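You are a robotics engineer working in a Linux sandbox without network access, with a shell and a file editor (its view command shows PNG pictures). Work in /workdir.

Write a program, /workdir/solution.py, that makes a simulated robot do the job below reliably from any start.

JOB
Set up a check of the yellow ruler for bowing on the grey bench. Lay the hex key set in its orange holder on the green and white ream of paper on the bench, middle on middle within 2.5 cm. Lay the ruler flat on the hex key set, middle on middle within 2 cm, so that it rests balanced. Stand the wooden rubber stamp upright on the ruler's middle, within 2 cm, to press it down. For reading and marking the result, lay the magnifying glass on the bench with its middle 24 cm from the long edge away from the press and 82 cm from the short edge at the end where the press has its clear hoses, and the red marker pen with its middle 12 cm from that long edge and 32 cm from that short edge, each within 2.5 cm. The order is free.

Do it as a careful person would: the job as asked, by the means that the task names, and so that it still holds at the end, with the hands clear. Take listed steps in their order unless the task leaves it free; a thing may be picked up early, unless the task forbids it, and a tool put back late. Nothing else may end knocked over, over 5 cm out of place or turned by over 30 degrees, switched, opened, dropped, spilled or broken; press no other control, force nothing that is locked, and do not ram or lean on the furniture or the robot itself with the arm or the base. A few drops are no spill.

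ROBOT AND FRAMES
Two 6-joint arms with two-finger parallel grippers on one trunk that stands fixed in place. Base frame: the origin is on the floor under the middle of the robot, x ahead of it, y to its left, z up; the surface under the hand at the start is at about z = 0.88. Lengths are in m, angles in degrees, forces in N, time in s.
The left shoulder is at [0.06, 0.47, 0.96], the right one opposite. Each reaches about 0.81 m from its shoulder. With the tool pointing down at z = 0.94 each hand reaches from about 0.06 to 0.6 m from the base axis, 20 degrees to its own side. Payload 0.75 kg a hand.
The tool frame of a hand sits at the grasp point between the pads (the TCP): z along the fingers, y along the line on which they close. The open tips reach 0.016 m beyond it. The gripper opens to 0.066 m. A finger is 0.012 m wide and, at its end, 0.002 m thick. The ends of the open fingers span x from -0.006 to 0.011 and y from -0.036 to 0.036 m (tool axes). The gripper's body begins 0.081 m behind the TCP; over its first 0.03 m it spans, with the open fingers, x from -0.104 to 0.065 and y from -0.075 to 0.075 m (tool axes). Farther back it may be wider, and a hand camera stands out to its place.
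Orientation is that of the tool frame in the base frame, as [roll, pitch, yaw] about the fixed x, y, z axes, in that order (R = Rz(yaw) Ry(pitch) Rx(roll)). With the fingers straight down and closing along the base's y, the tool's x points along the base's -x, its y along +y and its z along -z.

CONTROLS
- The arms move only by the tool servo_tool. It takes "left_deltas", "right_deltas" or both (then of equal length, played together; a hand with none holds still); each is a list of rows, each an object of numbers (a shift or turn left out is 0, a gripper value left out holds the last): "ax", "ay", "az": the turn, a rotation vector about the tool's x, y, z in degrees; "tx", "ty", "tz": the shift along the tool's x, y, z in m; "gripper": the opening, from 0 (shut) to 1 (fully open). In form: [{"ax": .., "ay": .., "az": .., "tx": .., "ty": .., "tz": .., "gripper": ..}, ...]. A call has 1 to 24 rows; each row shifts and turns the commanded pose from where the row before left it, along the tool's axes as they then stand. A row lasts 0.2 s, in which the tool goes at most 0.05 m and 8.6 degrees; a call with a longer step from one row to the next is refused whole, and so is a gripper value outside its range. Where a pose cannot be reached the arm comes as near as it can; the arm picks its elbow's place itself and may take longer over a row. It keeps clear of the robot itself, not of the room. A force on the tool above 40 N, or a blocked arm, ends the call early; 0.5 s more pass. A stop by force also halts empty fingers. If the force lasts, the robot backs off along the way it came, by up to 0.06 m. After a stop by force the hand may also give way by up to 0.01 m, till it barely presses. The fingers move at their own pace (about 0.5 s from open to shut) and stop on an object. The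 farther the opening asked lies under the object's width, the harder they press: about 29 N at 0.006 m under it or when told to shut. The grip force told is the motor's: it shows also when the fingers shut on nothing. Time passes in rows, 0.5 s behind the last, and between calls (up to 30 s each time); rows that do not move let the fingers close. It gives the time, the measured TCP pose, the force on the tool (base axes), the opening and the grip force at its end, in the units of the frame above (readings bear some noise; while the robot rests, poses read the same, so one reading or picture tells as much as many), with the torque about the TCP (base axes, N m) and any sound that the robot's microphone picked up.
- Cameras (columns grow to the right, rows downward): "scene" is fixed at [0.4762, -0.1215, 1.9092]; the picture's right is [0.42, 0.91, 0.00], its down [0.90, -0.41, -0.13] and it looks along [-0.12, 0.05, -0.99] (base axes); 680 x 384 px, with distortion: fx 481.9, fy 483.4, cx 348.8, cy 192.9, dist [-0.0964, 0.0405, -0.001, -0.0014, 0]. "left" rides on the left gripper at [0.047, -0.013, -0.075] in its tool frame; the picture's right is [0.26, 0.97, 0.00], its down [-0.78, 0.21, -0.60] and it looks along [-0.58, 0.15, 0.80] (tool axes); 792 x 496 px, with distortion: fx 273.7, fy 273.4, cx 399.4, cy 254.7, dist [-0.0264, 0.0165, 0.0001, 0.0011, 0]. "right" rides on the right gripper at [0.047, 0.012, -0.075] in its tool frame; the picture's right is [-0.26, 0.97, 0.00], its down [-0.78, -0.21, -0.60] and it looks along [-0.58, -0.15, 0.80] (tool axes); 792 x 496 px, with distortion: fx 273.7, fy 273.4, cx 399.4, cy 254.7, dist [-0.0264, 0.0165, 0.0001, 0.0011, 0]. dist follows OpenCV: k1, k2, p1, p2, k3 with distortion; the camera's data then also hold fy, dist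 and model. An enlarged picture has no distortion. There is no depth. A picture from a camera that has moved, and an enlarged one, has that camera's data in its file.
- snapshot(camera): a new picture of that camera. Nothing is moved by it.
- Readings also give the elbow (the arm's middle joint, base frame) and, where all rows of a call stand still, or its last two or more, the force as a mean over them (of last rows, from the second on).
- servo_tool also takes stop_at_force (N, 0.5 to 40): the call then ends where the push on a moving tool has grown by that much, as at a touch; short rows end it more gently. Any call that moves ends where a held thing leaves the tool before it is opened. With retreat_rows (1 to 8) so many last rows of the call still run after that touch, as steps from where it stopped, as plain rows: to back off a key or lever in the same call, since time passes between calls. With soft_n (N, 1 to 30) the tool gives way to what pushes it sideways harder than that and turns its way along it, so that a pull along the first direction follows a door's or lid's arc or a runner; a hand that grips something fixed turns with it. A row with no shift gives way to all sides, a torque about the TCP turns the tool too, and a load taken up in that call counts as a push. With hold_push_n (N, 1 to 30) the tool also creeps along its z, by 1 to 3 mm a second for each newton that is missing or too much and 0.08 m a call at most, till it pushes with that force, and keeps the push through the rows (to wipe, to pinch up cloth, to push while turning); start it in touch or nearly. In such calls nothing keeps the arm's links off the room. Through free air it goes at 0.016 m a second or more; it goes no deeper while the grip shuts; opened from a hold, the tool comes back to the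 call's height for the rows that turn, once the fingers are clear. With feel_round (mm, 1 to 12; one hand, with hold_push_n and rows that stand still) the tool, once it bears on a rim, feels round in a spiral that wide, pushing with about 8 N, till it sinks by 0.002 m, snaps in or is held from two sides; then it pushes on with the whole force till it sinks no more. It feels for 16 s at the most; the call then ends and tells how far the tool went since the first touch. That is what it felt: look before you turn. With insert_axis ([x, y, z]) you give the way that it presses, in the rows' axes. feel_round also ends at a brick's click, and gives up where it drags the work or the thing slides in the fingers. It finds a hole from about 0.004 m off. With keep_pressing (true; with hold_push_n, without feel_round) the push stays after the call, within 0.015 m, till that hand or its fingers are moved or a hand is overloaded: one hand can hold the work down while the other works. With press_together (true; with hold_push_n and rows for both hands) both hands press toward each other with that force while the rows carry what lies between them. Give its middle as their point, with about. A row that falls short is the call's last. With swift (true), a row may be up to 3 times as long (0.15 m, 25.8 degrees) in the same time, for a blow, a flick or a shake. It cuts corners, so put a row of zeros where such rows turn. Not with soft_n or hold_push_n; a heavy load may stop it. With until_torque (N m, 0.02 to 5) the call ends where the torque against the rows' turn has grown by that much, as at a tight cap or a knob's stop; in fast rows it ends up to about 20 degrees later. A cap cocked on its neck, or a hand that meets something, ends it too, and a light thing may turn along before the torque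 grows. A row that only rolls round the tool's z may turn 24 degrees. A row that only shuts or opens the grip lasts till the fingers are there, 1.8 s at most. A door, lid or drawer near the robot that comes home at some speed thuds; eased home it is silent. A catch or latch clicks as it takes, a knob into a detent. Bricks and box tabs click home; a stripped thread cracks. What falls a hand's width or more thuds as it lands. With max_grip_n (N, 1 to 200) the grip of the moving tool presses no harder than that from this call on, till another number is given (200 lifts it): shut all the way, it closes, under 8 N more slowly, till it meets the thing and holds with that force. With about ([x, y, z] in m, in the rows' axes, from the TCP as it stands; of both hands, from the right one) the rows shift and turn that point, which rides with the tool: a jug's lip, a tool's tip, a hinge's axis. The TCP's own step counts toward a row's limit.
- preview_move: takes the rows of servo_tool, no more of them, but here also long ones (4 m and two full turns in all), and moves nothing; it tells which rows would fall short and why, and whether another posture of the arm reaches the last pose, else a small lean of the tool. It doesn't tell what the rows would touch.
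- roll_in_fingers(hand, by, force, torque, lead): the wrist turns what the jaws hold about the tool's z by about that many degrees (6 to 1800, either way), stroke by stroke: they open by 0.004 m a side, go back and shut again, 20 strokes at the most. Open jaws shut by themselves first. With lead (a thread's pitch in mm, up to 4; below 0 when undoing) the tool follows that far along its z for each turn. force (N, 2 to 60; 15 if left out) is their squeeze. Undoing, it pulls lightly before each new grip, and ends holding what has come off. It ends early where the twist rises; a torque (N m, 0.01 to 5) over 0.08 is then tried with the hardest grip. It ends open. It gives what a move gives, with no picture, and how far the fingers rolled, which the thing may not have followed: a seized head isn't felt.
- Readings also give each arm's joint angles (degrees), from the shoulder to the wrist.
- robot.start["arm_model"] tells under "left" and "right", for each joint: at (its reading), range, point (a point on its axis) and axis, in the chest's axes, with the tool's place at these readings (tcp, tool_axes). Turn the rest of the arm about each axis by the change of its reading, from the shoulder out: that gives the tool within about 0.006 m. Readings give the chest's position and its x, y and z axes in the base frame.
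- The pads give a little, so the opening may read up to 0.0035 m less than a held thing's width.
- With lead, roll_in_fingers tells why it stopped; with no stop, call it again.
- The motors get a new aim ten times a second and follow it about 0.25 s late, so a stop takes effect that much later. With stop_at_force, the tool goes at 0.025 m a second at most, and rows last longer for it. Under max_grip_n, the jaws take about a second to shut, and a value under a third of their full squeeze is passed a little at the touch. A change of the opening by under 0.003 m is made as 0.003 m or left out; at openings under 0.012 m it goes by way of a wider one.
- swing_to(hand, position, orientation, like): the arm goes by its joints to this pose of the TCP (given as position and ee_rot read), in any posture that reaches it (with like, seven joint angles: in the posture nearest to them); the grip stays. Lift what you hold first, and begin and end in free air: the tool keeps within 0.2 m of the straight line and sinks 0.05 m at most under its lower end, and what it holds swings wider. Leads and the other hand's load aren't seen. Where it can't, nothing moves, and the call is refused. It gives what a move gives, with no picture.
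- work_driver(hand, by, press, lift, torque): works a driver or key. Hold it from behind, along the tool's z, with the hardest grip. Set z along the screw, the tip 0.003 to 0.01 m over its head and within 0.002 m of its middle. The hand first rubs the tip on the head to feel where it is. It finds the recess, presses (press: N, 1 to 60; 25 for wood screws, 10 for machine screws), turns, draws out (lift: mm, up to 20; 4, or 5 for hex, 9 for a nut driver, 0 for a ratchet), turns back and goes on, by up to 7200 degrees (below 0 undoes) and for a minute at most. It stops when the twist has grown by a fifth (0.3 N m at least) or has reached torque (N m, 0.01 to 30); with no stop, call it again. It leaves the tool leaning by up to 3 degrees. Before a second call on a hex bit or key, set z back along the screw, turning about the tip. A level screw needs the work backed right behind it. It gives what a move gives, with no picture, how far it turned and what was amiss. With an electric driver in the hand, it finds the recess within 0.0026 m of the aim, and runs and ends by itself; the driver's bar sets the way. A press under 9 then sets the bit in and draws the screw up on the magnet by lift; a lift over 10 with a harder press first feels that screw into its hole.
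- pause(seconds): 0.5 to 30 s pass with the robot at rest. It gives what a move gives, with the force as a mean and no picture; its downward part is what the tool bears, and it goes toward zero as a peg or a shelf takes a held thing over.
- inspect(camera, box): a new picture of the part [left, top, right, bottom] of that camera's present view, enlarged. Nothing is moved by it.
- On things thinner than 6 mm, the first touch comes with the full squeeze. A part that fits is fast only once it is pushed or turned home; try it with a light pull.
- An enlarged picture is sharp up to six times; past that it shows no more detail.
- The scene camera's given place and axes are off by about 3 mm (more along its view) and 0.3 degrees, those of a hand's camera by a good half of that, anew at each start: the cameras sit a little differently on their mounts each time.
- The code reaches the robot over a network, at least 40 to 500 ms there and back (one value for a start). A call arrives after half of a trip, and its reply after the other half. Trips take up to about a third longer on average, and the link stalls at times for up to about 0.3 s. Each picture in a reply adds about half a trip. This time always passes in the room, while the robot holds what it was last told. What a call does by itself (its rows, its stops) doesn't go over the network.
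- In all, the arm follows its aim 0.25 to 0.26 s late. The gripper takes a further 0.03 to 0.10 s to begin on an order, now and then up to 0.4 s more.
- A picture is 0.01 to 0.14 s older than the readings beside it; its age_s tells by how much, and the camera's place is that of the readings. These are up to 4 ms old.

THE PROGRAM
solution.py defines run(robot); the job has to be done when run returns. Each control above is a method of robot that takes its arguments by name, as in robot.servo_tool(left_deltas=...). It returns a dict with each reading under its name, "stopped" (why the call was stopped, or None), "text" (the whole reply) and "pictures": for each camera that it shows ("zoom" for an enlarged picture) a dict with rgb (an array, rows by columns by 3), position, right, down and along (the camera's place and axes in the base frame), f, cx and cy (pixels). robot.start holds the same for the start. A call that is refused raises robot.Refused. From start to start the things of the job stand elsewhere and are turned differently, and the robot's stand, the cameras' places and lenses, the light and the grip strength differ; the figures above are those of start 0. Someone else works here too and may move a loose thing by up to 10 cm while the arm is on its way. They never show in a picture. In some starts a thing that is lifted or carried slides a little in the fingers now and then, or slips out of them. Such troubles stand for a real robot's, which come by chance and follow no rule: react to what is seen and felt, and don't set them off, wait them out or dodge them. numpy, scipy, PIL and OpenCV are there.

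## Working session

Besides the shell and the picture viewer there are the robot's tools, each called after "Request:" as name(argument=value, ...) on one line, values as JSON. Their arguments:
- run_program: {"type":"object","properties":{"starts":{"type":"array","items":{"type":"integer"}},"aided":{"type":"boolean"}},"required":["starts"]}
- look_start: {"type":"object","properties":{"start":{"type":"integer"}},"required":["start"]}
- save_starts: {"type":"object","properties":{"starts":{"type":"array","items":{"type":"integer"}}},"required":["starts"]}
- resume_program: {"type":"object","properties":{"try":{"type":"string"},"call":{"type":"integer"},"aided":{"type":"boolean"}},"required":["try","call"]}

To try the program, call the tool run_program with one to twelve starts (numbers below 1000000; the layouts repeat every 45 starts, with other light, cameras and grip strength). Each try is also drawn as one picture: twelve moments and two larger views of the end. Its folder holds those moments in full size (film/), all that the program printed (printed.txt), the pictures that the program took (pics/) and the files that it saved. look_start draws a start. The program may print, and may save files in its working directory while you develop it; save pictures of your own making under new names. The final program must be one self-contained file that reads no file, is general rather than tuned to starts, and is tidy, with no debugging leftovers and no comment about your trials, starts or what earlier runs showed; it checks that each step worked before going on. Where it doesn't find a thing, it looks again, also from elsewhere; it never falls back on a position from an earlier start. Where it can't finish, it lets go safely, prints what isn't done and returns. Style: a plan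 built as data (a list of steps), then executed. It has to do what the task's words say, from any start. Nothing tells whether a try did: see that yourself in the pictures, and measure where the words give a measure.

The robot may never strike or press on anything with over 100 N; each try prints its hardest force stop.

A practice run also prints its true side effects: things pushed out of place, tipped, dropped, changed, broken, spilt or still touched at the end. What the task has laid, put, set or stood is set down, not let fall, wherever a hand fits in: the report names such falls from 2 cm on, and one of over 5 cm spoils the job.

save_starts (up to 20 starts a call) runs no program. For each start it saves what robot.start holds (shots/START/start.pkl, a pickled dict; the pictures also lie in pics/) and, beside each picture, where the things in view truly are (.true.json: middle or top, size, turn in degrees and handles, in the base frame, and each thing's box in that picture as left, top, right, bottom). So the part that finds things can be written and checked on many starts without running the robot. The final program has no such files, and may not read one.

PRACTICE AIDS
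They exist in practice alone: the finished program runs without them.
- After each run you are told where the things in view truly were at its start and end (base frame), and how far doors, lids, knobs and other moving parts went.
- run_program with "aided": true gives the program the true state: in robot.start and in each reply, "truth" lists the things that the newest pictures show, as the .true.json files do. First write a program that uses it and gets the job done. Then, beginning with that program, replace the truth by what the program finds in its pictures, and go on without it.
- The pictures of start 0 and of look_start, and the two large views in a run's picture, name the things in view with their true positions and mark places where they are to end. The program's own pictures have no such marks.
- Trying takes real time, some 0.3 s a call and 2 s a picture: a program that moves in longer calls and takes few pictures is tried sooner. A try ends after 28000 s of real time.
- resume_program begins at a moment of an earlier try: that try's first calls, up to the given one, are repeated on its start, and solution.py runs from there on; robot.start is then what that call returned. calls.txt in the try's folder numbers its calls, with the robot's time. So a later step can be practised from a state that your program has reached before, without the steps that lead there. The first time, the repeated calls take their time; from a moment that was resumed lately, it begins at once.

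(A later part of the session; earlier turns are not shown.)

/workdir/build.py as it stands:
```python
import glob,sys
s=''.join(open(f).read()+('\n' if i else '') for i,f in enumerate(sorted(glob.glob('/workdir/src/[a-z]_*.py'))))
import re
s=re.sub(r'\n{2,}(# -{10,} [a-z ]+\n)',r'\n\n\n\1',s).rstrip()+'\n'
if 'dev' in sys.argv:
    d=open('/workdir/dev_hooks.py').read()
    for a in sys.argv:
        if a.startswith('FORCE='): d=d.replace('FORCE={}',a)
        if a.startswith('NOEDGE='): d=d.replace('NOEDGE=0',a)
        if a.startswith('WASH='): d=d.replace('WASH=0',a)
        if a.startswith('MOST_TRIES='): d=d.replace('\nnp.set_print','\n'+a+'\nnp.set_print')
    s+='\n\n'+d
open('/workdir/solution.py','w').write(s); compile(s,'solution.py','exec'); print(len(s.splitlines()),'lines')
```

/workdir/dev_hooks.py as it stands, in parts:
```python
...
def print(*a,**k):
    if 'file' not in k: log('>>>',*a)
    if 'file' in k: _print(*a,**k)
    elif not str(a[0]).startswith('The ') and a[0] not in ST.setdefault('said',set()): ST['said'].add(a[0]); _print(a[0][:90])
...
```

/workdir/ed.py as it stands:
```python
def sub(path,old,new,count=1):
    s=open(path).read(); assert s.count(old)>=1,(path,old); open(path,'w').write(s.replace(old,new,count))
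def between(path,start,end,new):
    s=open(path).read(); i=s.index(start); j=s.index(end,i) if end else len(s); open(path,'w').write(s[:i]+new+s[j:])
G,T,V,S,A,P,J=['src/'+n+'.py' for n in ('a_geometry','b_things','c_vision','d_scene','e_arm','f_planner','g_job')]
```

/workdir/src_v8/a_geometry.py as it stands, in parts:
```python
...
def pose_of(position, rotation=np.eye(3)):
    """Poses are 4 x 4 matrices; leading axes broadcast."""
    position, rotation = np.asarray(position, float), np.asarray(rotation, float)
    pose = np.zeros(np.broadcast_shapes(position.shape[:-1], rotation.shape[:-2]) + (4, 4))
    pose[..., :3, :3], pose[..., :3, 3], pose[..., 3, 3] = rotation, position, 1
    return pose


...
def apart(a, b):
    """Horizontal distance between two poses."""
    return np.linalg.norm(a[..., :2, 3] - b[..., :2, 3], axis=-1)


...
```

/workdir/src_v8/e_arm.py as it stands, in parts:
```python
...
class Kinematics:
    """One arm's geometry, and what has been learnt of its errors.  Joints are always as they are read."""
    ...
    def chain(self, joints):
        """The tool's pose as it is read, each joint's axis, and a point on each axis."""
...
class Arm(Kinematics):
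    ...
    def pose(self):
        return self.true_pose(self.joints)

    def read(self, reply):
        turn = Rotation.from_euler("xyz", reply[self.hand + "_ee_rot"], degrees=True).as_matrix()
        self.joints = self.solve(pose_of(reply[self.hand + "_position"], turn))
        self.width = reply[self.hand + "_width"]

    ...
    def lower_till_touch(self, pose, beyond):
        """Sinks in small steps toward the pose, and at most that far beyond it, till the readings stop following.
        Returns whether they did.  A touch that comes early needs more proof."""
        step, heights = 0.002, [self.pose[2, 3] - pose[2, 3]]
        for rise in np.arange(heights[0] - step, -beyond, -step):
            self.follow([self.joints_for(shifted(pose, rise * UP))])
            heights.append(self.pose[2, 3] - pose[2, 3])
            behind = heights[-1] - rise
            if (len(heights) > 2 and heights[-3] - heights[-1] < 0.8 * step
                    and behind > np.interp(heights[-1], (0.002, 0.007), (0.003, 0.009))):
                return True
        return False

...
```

```bash
cd /workdir && cat > t_touch.py <<'EOF'
from lib import *
import pickle,re,sys
np.set_printoptions(precision=1,suppress=True,linewidth=170)
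R=[]
for f in sorted(glob.glob('runs/0*/dev.txt')):
    run=f.split('/')[1]
    if int(run[:3])<26: continue
    try: L=pickle.load(open(f'runs/{run}/lag.pkl','rb'))
    except Exception: continue
    by={l['call']:l for l in L}
    lines=open(f).read().split('\n')
    for i,l in enumerate(lines):
        m=re.match(r'\[(\d+) .*touch z \[(.*?)\]',l)
        if not m or int(m[1]) not in by: continue
        h=np.array(m[2].split(),float); e=by[int(m[1])]
        K=Kinematics(1 if e['hand']=='left' else -1); p=K.chain(e['after'])[0]
        reach=np.hypot(*(p[:2,3]-K.shoulder[:2]))
        R.append(dict(run=run,call=int(m[1]),h=h,reach=reach,stop='STOP' in lines[i-1],z=p[2,3],next=lines[i+1][:80]))
pickle.dump(R,open('touches.pkl','wb'))
print(len(R),'touches; stops',sum(r['stop'] for r in R))
fin=np.array([r['h'][-1] for r in R]); print('final height pct',np.percentile(fin,[0,1,5,25,50,75,95,99,100]))
print('stops:')
for r in R:
    if r['stop']: print(' ',r['run'],r['call'],'reach %.2f'%r['reach'],r['h'])
print('stalls that went on (behind>3, later fell by >2.5):')
for r in R:
    h=r['h']; rise=h[0]-2*np.arange(len(h))
    for k in range(2,len(h)):
        if h[k-2]-h[k]<1.6 and h[k]-rise[k]>3 and h[k]-h[-1]>2.5:
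            print(' ',r['run'],r['call'],'reach %.2f'%r['reach'],'k',k,'behind %.1f'%(h[k]-rise[k]),h)
print('early:')
for r in R:
    if r['h'][-1]>3.5: print(' ',r['run'],r['call'],'reach %.2f'%r['reach'],'z %.3f'%r['z'],r['h'],'STOP' if r['stop'] else '')
EOF
python3 t_touch.py
```

```text
1231 touches; stops 6
final height pct [-14.6 -11.1  -2.7  -0.7   0.7   2.5   4.7  16.3  20.7]
stops:
  028_start164 176 reach 0.25 [7.1 4.5 4.  3.9 3.6]
  035_start228 1120 reach 0.65 [9.9 9.  7.3 6.5 6.5]
  035_start228 1225 reach 0.65 [9.9 7.2 7. ]
  045_start288 87 reach 0.27 [8.  6.4 6.2 6.1 6. ]
  045_start288 117 reach 0.27 [7.4 7.  6.9 6.8 6.7]
  045_start288 149 reach 0.27 [9.  7.4 7.  6.8 6.5]
stalls that went on (behind>3, later fell by >2.5):
  026_start136 57 reach 0.63 k 5 behind 6.0 [ 9.1 10.8  7.4  5.5  5.1  5.1  2.8  1.  -0.3 -0.8 -1.7]
  026_start142 55 reach 0.64 k 3 behind 4.4 [11.5 11.2 10.4  9.9  7.3  5.5  3.7  0.7  0.  -0.5]
  026_start144 298 reach 0.64 k 3 behind 4.2 [ 9.3  7.9  7.1  7.5  5.5  0.7  0.  -0.3]
  026_start144 298 reach 0.64 k 4 behind 4.2 [ 9.3  7.9  7.1  7.5  5.5  0.7  0.  -0.3]
  027_start153 48 reach 0.62 k 3 behind 4.5 [ 5.5  5.6  4.4  4.  -1.3 -0.7 -1. ]
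  027_start153 173 reach 0.67 k 2 behind 3.5 [ 9.   8.4  8.5  7.7  5.   0.1 -0.3 -0.8]
  027_start153 173 reach 0.67 k 3 behind 4.7 [ 9.   8.4  8.5  7.7  5.   0.1 -0.3 -0.8]
  027_start154 51 reach 0.66 k 2 behind 4.9 [ 7.   8.   7.9  7.3 -0.3 -0.5 -0.6]
  027_start154 51 reach 0.66 k 3 behind 6.3 [ 7.   8.   7.9  7.3 -0.3 -0.5 -0.6]
  027_start154 112 reach 0.43 k 2 behind 3.3 [10.2 10.3  9.5  6.9  4.9  1.4  0.4 -1.1 -1.4 -1.4]
  027_start163 57 reach 0.68 k 5 behind 4.4 [13.8 11.1 11.2  8.3  8.1  8.2  4.2  1.3  1.6 -0.1]
  027_start163 173 reach 0.59 k 4 behind 4.2 [ 8.3  8.6  5.5  4.9  4.5  2.3  1.5 -0.9 -1.  -1.6]
  028_start166 127 reach 0.42 k 3 behind 4.4 [12.6 12.3 11.2 11.   9.8  7.6  5.3  3.5  1.  -0.3 -1.9 -2.5 -2.7]
  028_start166 127 reach 0.42 k 4 behind 5.2 [12.6 12.3 11.2 11.   9.8  7.6  5.3  3.5  1.  -0.3 -1.9 -2.5 -2.7]
  028_start169 57 reach 0.69 k 5 behind 8.7 [11.5 11.7  8.1  6.6  4.5 10.2  3.8  0.4  0.   0.2]
  028_start169 57 reach 0.69 k 6 behind 4.3 [11.5 11.7  8.1  6.6  4.5 10.2  3.8  0.4  0.   0.2]
  028_start180 38 reach 0.51 k 4 behind 3.5 [9.6 9.3 5.  5.  5.1 1.6 1.5 1.4]
  028_start180 177 reach 0.62 k 3 behind 3.2 [11.8 10.2  9.7  9.   5.8  5.   2.6  0.9  0.6 -0.1]
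  028_start183 57 reach 0.68 k 2 behind 5.8 [12.8 13.6 14.6 13.3  9.9  6.7  3.8  4.4  3.3]
  028_start183 57 reach 0.68 k 3 behind 6.5 [12.8 13.6 14.6 13.3  9.9  6.7  3.8  4.4  3.3]
  029_start181 53 reach 0.63 k 2 behind 3.8 [11.8 12.  11.6  9.6  6.6  4.6  2.9  1.1 -0.9 -1.  -1.6]
  029_start188 56 reach 0.63 k 2 behind 5.1 [10.  10.7 11.1  7.4  4.9  1.9 -0.4 -0.6 -0.5]
  029_start193 259 reach 0.65 k 2 behind 3.2 [8.7 8.1 7.9 6.3 4.3 2.9 2.8]
  029_start194 58 reach 0.67 k 2 behind 3.5 [13.3 11.5 12.8 11.   7.9  6.9  4.8  2.8  0.8 -0.7 -0.6]
  029_start194 58 reach 0.67 k 3 behind 3.7 [13.3 11.5 12.8 11.   7.9  6.9  4.8  2.8  0.8 -0.7 -0.6]
  029_start195 170 reach 0.60 k 2 behind 4.5 [11.2 11.4 11.7 10.4  2.7  2.3 -0.5 -1.  -1.1]
  029_start195 170 reach 0.60 k 3 behind 5.2 [11.2 11.4 11.7 10.4  2.7  2.3 -0.5 -1.  -1.1]
  030_start189 66 reach 0.54 k 3 behind 3.7 [11.3  9.6  9.2  9.   6.8  4.5  2.   0.4  0.1 -1.2]
  030_start189 560 reach 0.65 k 2 behind 3.8 [11.8  8.4 11.6  8.7  7.9  5.7  3.   2.5  1.  -0.4 -0.5]
  032_start196 203 reach 0.60 k 2 behind 4.3 [13.5 14.6 13.8 11.9 11.1  8.   6.8  4.4  2.4 -0.4 -0.9 -1.2]
  033_start189 228 reach 0.57 k 2 behind 3.6 [9.1 6.9 8.7 4.8 5.  4.7 4.7]
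  034_start197 256 reach 0.70 k 5 behind 3.6 [11.  10.9  7.3  4.7  5.   4.6  2.   0.8  0.1  0.1]
  034_start202 278 reach 0.63 k 5 behind 4.5 [ 9.7  8.7  4.7  5.   4.2  4.2 -0.4 -0.5 -1.1]
  034_start205 54 reach 0.65 k 5 behind 3.8 [10.4 11.1  7.   4.8  4.   4.2 -1.2 -1.3 -1.5]
  034_start207 218 reach 0.48 k 4 behind 4.2 [8.4 7.6 6.1 5.7 4.6 2.  1.4 1.4]
  034_start208 62 reach 0.68 k 6 behind 4.5 [14.4 14.3 13.   9.3  8.3  7.4  6.9  5.8  3.5  1.6 -0.5 -1.4 -2.1 -2.3]
  035_start209 414 reach 0.66 k 2 behind 5.1 [7.9 8.4 9.  8.3 3.6 1.  0.9 0.5]
  035_start209 414 reach 0.66 k 3 behind 6.4 [7.9 8.4 9.  8.3 3.6 1.  0.9 0.5]
  035_start213 363 reach 0.55 k 2 behind 3.4 [ 9.2 10.4  8.6  6.1  3.6  3.5  3.6]
  035_start213 456 reach 0.62 k 2 behind 3.8 [12.9 12.6 12.7 10.6  8.1  6.6  3.8  2.9 -0.2 -1.3]
  035_start225 379 reach 0.63 k 2 behind 3.5 [9.2 8.9 8.7 6.1 5.  3.5 3.4]
  035_start226 1276 reach 0.62 k 4 behind 3.7 [ 7.   7.4  2.7  5.4  2.7  1.3 -2.1 -2.8 -2.9]
  037_start228 81 reach 0.57 k 2 behind 4.1 [12.1 12.5 12.2 10.9  8.3  5.4  3.6  1.9  2.   1.9]
  037_start228 81 reach 0.57 k 3 behind 4.8 [12.1 12.5 12.2 10.9  8.3  5.4  3.6  1.9  2.   1.9]
  038_start234 202 reach 0.65 k 2 behind 3.9 [7.9 8.2 7.8 7.7 3.8 3.3 2.  0.2 0.3 0.3]
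  038_start234 202 reach 0.65 k 3 behind 5.8 [7.9 8.2 7.8 7.7 3.8 3.3 2.  0.2 0.3 0.3]
  038_start236 1575 reach 0.60 k 4 behind 3.6 [10.8 12.5  7.7  7.4  6.4  4.7  2.1  1.  -1.1]
  038_start236 1794 reach 0.58 k 3 behind 4.3 [ 8.3  6.9  2.5  6.6  0.4 -1.5 -3.6 -7.9]
  038_start237 128 reach 0.69 k 3 behind 3.5 [13.6 10.  10.5 11.1  7.2  5.9  3.8  0.7 -0.2 -0.5]
  038_start237 189 reach 0.65 k 2 behind 3.9 [ 9.6  9.3  9.5  2.9  2.4  1.9  0.1 -0.5 -0.5]
  038_start239 187 reach 0.65 k 2 behind 4.0 [10.8 10.6 10.8  4.4  3.6  2.9  1.3  0.5  0.4]
  038_start240 54 reach 0.63 k 2 behind 3.7 [11.1 11.  10.8  7.   6.8  5.   3.2  1.  -0.5 -1.1 -1.1]
  038_start240 176 reach 0.62 k 2 behind 4.7 [12.2 12.7 12.9  6.5  3.5  1.1  1.6  0.7  0.4]
  038_start242 212 reach 0.68 k 2 behind 3.7 [ 8.9  9.   8.6  5.7  2.4  1.4 -0.3 -0.3 -1.5]
  040_start236 83 reach 0.62 k 2 behind 3.6 [ 9.3  9.2  8.9  5.5  4.5  0.7 -0.1 -0.1]
  041_start243 252 reach 0.67 k 2 behind 5.4 [6.7 8.1 8.1 2.  1.5 0.6]
  041_start244 298 reach 0.54 k 5 behind 3.5 [11.8  9.8  7.8  5.3  5.1  5.3  3.2 -1.4 -1.5 -1.8]
  041_start245 102 reach 0.50 k 2 behind 3.6 [ 5.5  5.6  5.1  3.9 -0.9 -1.4 -1.9]
  041_start245 201 reach 0.62 k 3 behind 3.4 [8.7 5.3 5.6 6.1 3.4 3.5 3.2]
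  041_start246 105 reach 0.62 k 2 behind 3.2 [14.2 13.8 13.4 13.  10.6  8.4  6.7  5.2  3.2  0.8 -0.2 -0.4]
  041_start246 105 reach 0.62 k 3 behind 4.8 [14.2 13.8 13.4 13.  10.6  8.4  6.7  5.2  3.2  0.8 -0.2 -0.4]
  042_start247 198 reach 0.53 k 2 behind 4.3 [ 8.6  8.8  8.9  1.4  1.5  0.1 -1.8 -2.6 -2.7]
  042_start247 284 reach 0.63 k 2 behind 3.9 [ 4.1  4.8  4.   1.4 -0.1 -0. ]
  042_start248 264 reach 0.56 k 2 behind 5.0 [8.9 9.7 9.9 7.9 4.6 3.5 3.6]
  042_start249 67 reach 0.61 k 5 behind 3.1 [10.   7.3  7.7  2.3  2.9  3.1 -0.7 -1.2 -2. ]
  042_start250 218 reach 0.60 k 3 behind 3.2 [ 9.9  7.8  7.6  7.1  5.1  2.6  1.3 -0.4 -0.3]
  042_start252 268 reach 0.50 k 5 behind 3.2 [10.1  7.3  6.1  2.9  3.2  3.3  0.3 -0.8 -0.8]
  042_start252 347 reach 0.58 k 2 behind 3.4 [ 7.9  7.8  7.3  5.1  0.3 -3.  -5. ]
  043_start236 73 reach 0.62 k 2 behind 3.1 [ 7.2  6.9  6.3  3.6  3.2 -0.6 -0.5 -0.8]
  043_start253 595 reach 0.59 k 2 behind 3.5 [  8.3   7.8   7.8   3.3   2.4  -0.3  -2.5  -4.1  -6.   -8.2 -10.3 -13.1]
  043_start253 1017 reach 0.56 k 3 behind 4.7 [12.  11.8 10.9 10.7  8.6  6.9  3.8  2.8  0.9  0.7  0.7]
  043_start254 185 reach 0.41 k 2 behind 3.2 [ 8.7  8.6  7.9  5.4  3.5  1.3 -0.5 -0.9 -1.5]
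  044_start256 59 reach 0.59 k 2 behind 5.7 [14.9 16.1 16.6 14.1 12.  10.9  8.3  5.7  3.1  1.6 -0.1 -1.6 -1.5]
  044_start256 255 reach 0.63 k 2 behind 4.2 [10.  10.2 10.2  7.8  7.4  4.9  3.1  0.5 -0.  -0.2]
  044_start258 113 reach 0.43 k 2 behind 3.7 [10.8 11.3 10.5  7.7  7.   5.4  4.9  2.9  2.6  2.6]
  044_start270 153 reach 0.50 k 2 behind 3.8 [7.8 7.7 7.6 4.3 2.6 1.6 1.1]
  044_start270 375 reach 0.69 k 2 behind 4.5 [9.1 9.4 9.6 5.3 3.4 1.2 0.5 0.4]
  044_start273 62 reach 0.68 k 4 behind 4.6 [11.  11.2  8.8  7.8  7.6  5.7  1.2 -0.4 -0.6 -0.6]
  044_start275 242 reach 0.61 k 2 behind 4.2 [12.  12.1 12.2 10.3  6.   1.2  0.1 -0.2 -0.2]
  045_start279 262 reach 0.60 k 2 behind 3.1 [ 7.4  8.7  6.5  4.2 -0.9 -1.1 -4. ]
  045_start281 235 reach 0.57 k 2 behind 3.3 [4.7 4.2 4.  1.7 0.3 0.1]
  045_start283 61 reach 0.64 k 2 behind 3.9 [6.8 3.9 6.7 4.1 3.1 0.8 0.7 0.4]
  045_start283 61 reach 0.64 k 3 behind 3.3 [6.8 3.9 6.7 4.1 3.1 0.8 0.7 0.4]
  045_start283 297 reach 0.64 k 2 behind 4.1 [ 3.7  6.2  3.8  2.8 -0.3 -0.5 -0.3]
  045_start283 368 reach 0.64 k 2 behind 3.8 [11.8 12.1 11.6  7.3  3.7  2.4  0.4  0.3  0.1]
  045_start284 187 reach 0.65 k 2 behind 3.9 [7.3 5.3 7.2 1.9 2.  1. ]
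  045_start284 242 reach 0.65 k 2 behind 3.3 [10.3 11.4  9.6  8.4  6.4  2.   1.6  1.6]
  045_start286 169 reach 0.54 k 4 behind 3.5 [11.2  8.4  8.1  8.1  6.7  4.1  0.8 -0.5 -0.2]
  045_start287 64 reach 0.69 k 2 behind 4.1 [11.9 13.  12.  10.3  9.9  9.5  6.5  5.4  2.8  2.1  0.5 -0.2 -0.2]
  045_start287 64 reach 0.69 k 5 behind 7.6 [11.9 13.  12.  10.3  9.9  9.5  6.5  5.4  2.8  2.1  0.5 -0.2 -0.2]
  045_start287 231 reach 0.71 k 2 behind 3.7 [ 9.8 10.3  9.5  5.   3.   0.4  0.2  0. ]
  045_start288 268 reach 0.67 k 2 behind 4.5 [ 7.3  7.5  7.8  4.2  3.1  1.7 -0.1 -1.1 -2.4 -2.8 -2.9]
early:
  026_start136 109 reach 0.43 z 0.900 [8.7 7.3 7.1 5.4 4.  3.8 3.7] 
  026_start136 142 reach 0.42 z 0.896 [5.1 4.7 4.6 4.5 4.4] 
  026_start136 253 reach 0.34 z 0.894 [10.6  8.5  7.7  6.4  4.2  4.1  4.   3.9] 
  026_start136 298 reach 0.43 z 0.894 [8.8 5.7 4.9 4.5 4.5 4.4 4.3] 
  026_start140 121 reach 0.32 z 0.898 [6.1 4.4 4.3 4.2 4.1] 
  027_start150 89 reach 0.41 z 0.896 [9.4 8.9 6.8 4.6 4.2 4.1 4.1] 
  027_start162 192 reach 0.47 z 0.901 [8.5 6.1 5.4 5.2 5.2 5.4 5. ] 
  027_start162 368 reach 0.46 z 0.944 [8.1 7.6 5.8 4.5 3.9 3.9] 
  028_start161 193 reach 0.43 z 0.901 [8.1 5.5 4.8 4.7 4.6 4.3] 
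  028_start164 176 reach 0.25 z 0.900 [7.1 4.5 4.  3.9 3.6] STOP
  028_start166 96 reach 0.45 z 0.898 [9.  6.9 7.1 5.2 5.1 5.  4.9] 
  028_start166 319 reach 0.47 z 0.904 [9.  8.9 9.  9.  8.7 8.7] 
  028_start183 153 reach 0.40 z 0.901 [7.  6.2 6.1 6.  6.  6.2] 
  028_start183 261 reach 0.39 z 0.896 [8.  7.9 5.1 5.1 5.1 5. ] 
  028_start184 181 reach 0.36 z 0.899 [8.7 6.7 5.  3.8 3.8 3.7 3.7] 
  028_start185 153 reach 0.37 z 0.898 [7.4 5.7 4.6 4.5 4.5 4.5] 
  029_start186 217 reach 0.66 z 1.045 [8.1 5.3 4.7 4.4 4.3 4.2] 
  029_start188 91 reach 0.35 z 0.896 [8.2 5.9 4.4 3.9 4.1 4. ] 
  029_start192 374 reach 0.42 z 0.898 [6.  4.7 4.6 4.2 4.7] 
  029_start193 90 reach 0.34 z 0.897 [8.3 7.4 4.9 3.8 3.7 3.6] 
  029_start196 193 reach 0.51 z 0.929 [10.2  7.8  7.3  5.4  4.8  4.7  4.7] 
  029_start196 244 reach 0.50 z 0.927 [ 9.5 10.   8.1  6.8  6.2  6.1  5.9] 
  030_start189 321 reach 0.48 z 0.936 [7.6 5.9 5.7 5.7 5.7 5.6] 
  030_start189 412 reach 0.48 z 0.930 [9.3 9.9 7.7 5.9 5.8 5.6 5.5] 
  030_start189 498 reach 0.52 z 0.927 [9.1 6.8 7.1 6.7 5.5 5.4 5.3] 
  031_start190 186 reach 0.69 z 1.046 [15.6 15.5 15.4 15.3 15.3 15.1] 
  032_start196 102 reach 0.51 z 0.928 [8.9 7.7 6.  4.8 4.6 4.6 4.4] 
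  033_start189 98 reach 0.53 z 0.934 [8.7 6.8 5.2 4.4 4.4 4.2 4.1] 
  033_start189 142 reach 0.56 z 0.930 [7.7 6.2 4.  3.6 3.6 3.6] 
  033_start189 228 reach 0.57 z 0.923 [9.1 6.9 8.7 4.8 5.  4.7 4.7] 
  034_start198 85 reach 0.27 z 0.898 [7.2 5.2 4.1 4.1 4.  3.8] 
  034_start203 402 reach 0.44 z 0.902 [8.9 7.3 6.9 5.3 3.9 3.7 3.6] 
  034_start206 198 reach 0.43 z 0.901 [7.6 5.3 5.5 5.  4.9 4.9] 
  034_start207 179 reach 0.47 z 0.901 [9.3 7.  5.5 4.1 4.  3.9 3.8] 
  035_start211 215 reach 0.43 z 0.899 [9.7 8.7 6.9 4.2 4.  4.  4.1] 
  035_start213 128 reach 0.43 z 0.897 [8.  7.5 5.6 4.6 4.5 4.2] 
  035_start213 188 reach 0.43 z 0.899 [9.  7.6 6.5 4.4 4.  3.9 3.9] 
  035_start213 363 reach 0.55 z 0.897 [ 9.2 10.4  8.6  6.1  3.6  3.5  3.6] 
  035_start226 1185 reach 0.67 z 1.001 [17.2 17.5 17.6 17.2 16.3 16.3] 
  035_start227 366 reach 0.49 z 0.900 [8.3 7.  4.7 4.1 4.  4. ] 
  035_start228 307 reach 0.61 z 0.940 [9.1 8.  6.7 6.6 6.5 6.4 6.4] 
  035_start228 383 reach 0.59 z 0.940 [6.8 4.7 4.8 4.9 4.4 4.5] 
  035_start228 451 reach 0.57 z 0.940 [9.6 8.4 6.  6.1 6.1 5.9 5.8] 
  035_start228 497 reach 0.60 z 0.944 [10.3 10.6  7.5  6.2  6.1  6.3  6.2  5.9] 
  035_start228 569 reach 0.61 z 0.939 [8.  6.2 5.2 4.6 4.8 4.8] 
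  035_start228 609 reach 0.62 z 0.937 [9.6 8.6 6.3 6.5 6.5 6.4 6.4] 
  035_start228 659 reach 0.58 z 0.944 [8.8 7.3 7.3 6.8 6.4 6.4 6.4] 
  035_start228 700 reach 0.61 z 0.944 [9.8 6.6 6.3 6.4 6.5 6.4 6.4] 
  035_start228 769 reach 0.61 z 0.940 [10.3  9.7  8.1  6.4  6.3  6.4  6.2  6.1] 
  035_start228 810 reach 0.63 z 0.936 [9.  6.5 6.5 7.1 6.2 6.  6.1] 
  035_start228 861 reach 0.60 z 0.940 [12.3 10.8 10.1  9.1  4.8  5.   5.1  4.5] 
  035_start228 904 reach 0.62 z 0.943 [12.5 10.9  9.7  8.9  7.6  6.5  6.4  6.4  6.2] 
  035_start228 946 reach 0.66 z 0.937 [11.8  8.7  9.3  6.8  6.7  6.4  6.5  6.8] 
  035_start228 1026 reach 0.67 z 0.943 [6.6 7.  6.2 6.  5.9 5.9] 
  035_start228 1080 reach 0.62 z 0.939 [4.7 4.7 4.5 4.1 4.2] 
  035_start228 1120 reach 0.65 z 0.938 [9.9 9.  7.3 6.5 6.5] STOP
  035_start228 1152 reach 0.66 z 0.943 [ 9.8 10.6  7.   6.5  6.5  6.1  6. ] 
  035_start228 1225 reach 0.65 z 0.941 [9.9 7.2 7. ] STOP
  035_start228 1257 reach 0.66 z 0.943 [11.1 11.9  6.9  6.9  6.2  6.1  6.3  5.9] 
  035_start229 128 reach 0.40 z 0.897 [11.9 10.7  9.2  7.5  5.4  4.3  4.1  4.1] 
  035_start229 167 reach 0.46 z 0.897 [11.   9.2  7.1  6.1  4.6  3.8  3.7  3.7] 
  035_start229 227 reach 0.36 z 0.899 [7.8 5.  4.4 4.3 4.2 4.2] 
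  035_start229 521 reach 0.41 z 0.898 [9.6 9.5 7.7 6.  5.6 5.3 5.1] 
  035_start230 166 reach 0.32 z 0.898 [7.4 5.7 5.8 5.7 5.6 5.6] 
  035_start230 227 reach 0.47 z 0.901 [9.5 8.5 8.  7.  5.6 5.2 5.2] 
  035_start230 262 reach 0.37 z 0.898 [7.6 5.6 4.4 4.3 4.2 3.9] 
  035_start230 298 reach 0.38 z 0.899 [8.1 5.6 4.7 4.6 4.6 4.6] 
  036_start228 138 reach 0.59 z 0.942 [9.6 7.2 6.5 4.9 3.6 3.3 4. ] 
  036_start228 206 reach 0.59 z 0.944 [10.3  7.8  6.7  4.2  3.4  3.5  3.6] 
  036_start228 758 reach 0.61 z 0.945 [10.1 10.   8.5  6.6  4.8  4.1  3.8] 
  038_start232 161 reach 0.37 z 0.898 [7.4 5.7 5.7 5.7 5.7 5.8] 
  038_start236 328 reach 0.39 z 0.896 [9.1 7.  5.9 4.4 4.1 4.1 4.1] 
  038_start236 430 reach 0.41 z 0.897 [7.4 6.2 4.4 4.3 4.4 4.3] 
  038_start237 166 reach 0.36 z 0.900 [9.  5.5 4.1 4.1 3.9 3.8 3.7] 
  040_start236 151 reach 0.31 z 0.896 [8.8 7.4 5.2 4.  3.9 3.9 3.9] 
  040_start236 375 reach 0.43 z 0.909 [16.5 16.6 16.5 16.4 16.3 16.2] 
  041_start244 154 reach 0.40 z 0.896 [9.1 8.8 6.2 4.9 4.9 4.8 4.8] 
  041_start245 140 reach 0.39 z 0.897 [8.2 4.5 4.1 4.  3.9 3.8] 
  041_start246 147 reach 0.27 z 0.895 [7.4 5.3 5.2 5.1 5.  5.2] 
  041_start246 207 reach 0.46 z 0.898 [10.4  8.2  6.6  5.7  4.1  4.1  4.1] 
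  041_start246 326 reach 0.27 z 0.895 [8.7 6.8 4.9 4.6 4.5 4.4 4.3] 
  041_start246 346 reach 0.42 z 0.897 [8.7 6.  5.5 5.  4.8 4.7 4.5] 
  041_start247 163 reach 0.31 z 0.910 [17.3 16.9 16.7 16.7 16.7 16.5] 
  041_start247 210 reach 0.31 z 0.910 [18.3 18.  18.  17.9 17.6 17.5] 
  041_start247 281 reach 0.32 z 0.911 [18.  17.7 17.6 17.5 17.  16.9 17.1] 
  041_start247 327 reach 0.32 z 0.912 [17.1 17.  16.4 16.4 16.3 16.1] 
  041_start247 412 reach 0.32 z 0.905 [17.6 17.4 17.2 17.1 16.6 16.6] 
  041_start247 516 reach 0.33 z 0.912 [16.9 16.8 16.6 16.5 16.4 16.3] 
  041_start247 563 reach 0.33 z 0.910 [17.7 17.5 17.6 17.6 17.3 17.3] 
  041_start247 683 reach 0.32 z 0.905 [19.  18.4 18.  18.  17.7 17.3 17.3] 
  041_start247 792 reach 0.36 z 0.912 [17.2 17.1 17.  16.8 16.6 16.5] 
  041_start247 1038 reach 0.34 z 0.905 [7.  4.6 4.5 4.  3.9 3.9] 
  041_start247 1207 reach 0.33 z 0.911 [17.8 17.8 17.8 17.2 17.  17. ] 
  041_start247 1253 reach 0.35 z 0.906 [18.3 18.1 17.8 17.4 17.3 17.4] 
  041_start247 1325 reach 0.34 z 0.916 [18.3 18.2 17.9 18.  17.7 17.4] 
  041_start247 1374 reach 0.34 z 0.911 [16.4 16.2 16.1 15.8 15.6 15.4 15.3] 
  041_start247 1422 reach 0.34 z 0.912 [18.9 18.7 18.1 17.6 17.5 17.6 17.5] 
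  042_start247 140 reach 0.41 z 0.897 [9.  7.  6.9 5.2 4.  3.9 3.8] 
  042_start247 362 reach 0.62 z 0.984 [8.5 6.1 5.6 5.2 5.3 4.5] 
  042_start248 264 reach 0.56 z 0.902 [8.9 9.7 9.9 7.9 4.6 3.5 3.6] 
  042_start248 427 reach 0.35 z 0.965 [54.7 52.7 51.8 49.8 46.6 45.1 44.  41.7 39.7 37.4 34.5 33.6 31.2 30.2 26.9 24.9 23.  21.  21.2 20.9 21.1 20.9 20.7] 
  042_start249 105 reach 0.34 z 0.896 [10.2  8.7  8.2  5.9  5.8  5.7  5.7] 
  042_start250 138 reach 0.28 z 0.897 [7.3 5.5 4.2 4.1 3.9 3.8] 
  043_start253 216 reach 0.54 z 0.910 [12.7 12.  11.8 11.2 11.2 11.1 11. ] 
  043_start253 288 reach 0.48 z 0.913 [15.4 15.3 15.1 15.  15.  15. ] 
  043_start253 345 reach 0.59 z 0.907 [14.9 14.7 14.5 14.6 14.5 14.6] 
  043_start254 109 reach 0.33 z 0.895 [8.1 7.9 7.7 7.6 7.5 7.5] 
  043_start254 159 reach 0.35 z 0.894 [8.4 7.3 7.2 7.1 7.  6.8 6.5] 
  044_start259 135 reach 0.37 z 0.897 [8.5 7.1 4.9 4.5 4.4 4.3] 
  044_start272 87 reach 0.42 z 0.896 [10.6  9.7  7.1  5.5  5.4  4.   4.   4. ] 
  044_start273 289 reach 0.46 z 0.899 [10.2  8.7  7.6  5.6  4.7  4.1  3.9] 
  044_start274 149 reach 0.36 z 0.899 [8.9 8.3 5.  4.1 4.1 4.  4. ] 
  044_start275 141 reach 0.38 z 0.899 [8.9 8.4 4.6 4.2 4.3 4.1 4.1] 
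  045_start277 87 reach 0.41 z 0.896 [6.2 4.3 4.3 4.2 4.2] 
  045_start277 104 reach 0.43 z 0.900 [8.8 8.4 5.6 4.2 4.  3.9 4. ] 
  045_start278 89 reach 0.35 z 0.898 [8.1 7.7 6.  4.9 4.7 4.6] 
  045_start281 173 reach 0.54 z 0.981 [7.8 6.  4.4 4.7 3.8 3.7] 
  045_start284 166 reach 0.41 z 0.901 [7.8 6.2 4.2 3.8 3.9 3.9] 
  045_start286 147 reach 0.41 z 0.897 [7.4 5.5 4.3 4.3 4.2 4.3] 
  045_start287 157 reach 0.29 z 0.900 [9.5 8.4 6.2 4.4 3.8 3.9 3.6] 
  045_start288 87 reach 0.27 z 0.897 [8.  6.4 6.2 6.1 6. ] STOP
  045_start288 117 reach 0.27 z 0.897 [7.4 7.  6.9 6.8 6.7] STOP
  045_start288 149 reach 0.27 z 0.899 [9.  7.4 7.  6.8 6.5] STOP
  045_start288 179 reach 0.27 z 0.896 [7.7 5.7 5.6 5.5 5.5 5.4] 
```

```bash
cd /workdir && cp -r src src_v9 && python3 - <<'EOF'
exec(open('ed.py').read())
sub(A,'''        Returns whether they did.  A touch that comes early needs more proof."""
        step, heights = 0.002, [self.pose[2, 3] - pose[2, 3]]
''','''        Returns whether they did.  A touch that comes early needs more proof, above all far out, where friction
        holds the tool back longest."""
        step, heights = 0.002, [self.pose[2, 3] - pose[2, 3]]
        proof = np.interp(apart(pose, pose_of(self.shoulder)), (0.25, 0.55), (0.004, 0.009))
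''')
sub(A,'(0.002, 0.007), (0.003, 0.009))):','(0.002, 0.007), (0.003, proof))):')
EOF
python3 - <<'EOF'
import pickle,numpy as np
R=pickle.load(open('/workdir/touches.pkl','rb'))
bad=0;less=[]
for r in R:
    h=r['h']; rise=h[0]-2*np.arange(len(h)); proof=np.interp(r['reach'],(.25,.55),(4,9))
    for k in range(2,len(h)):
        if h[k-2]-h[k]<1.6 and h[k]-rise[k]>np.interp(h[k],(2,7),(3,proof)):
            if h[k]-h[-1]>1.2: bad+=1; print(r['run'],r['call'],round(r['reach'],2),k,h)
            if k<len(h)-1 or r['stop']: less.append((r['stop'],len(h)-1-k))
            break
print(bad,len(less),[l for l in less if l[0]])
EOF
python3 build.py dev
```

```text
0 103 [(True, 0), (True, 0), (True, 1), (True, 0)]
2005 lines
```

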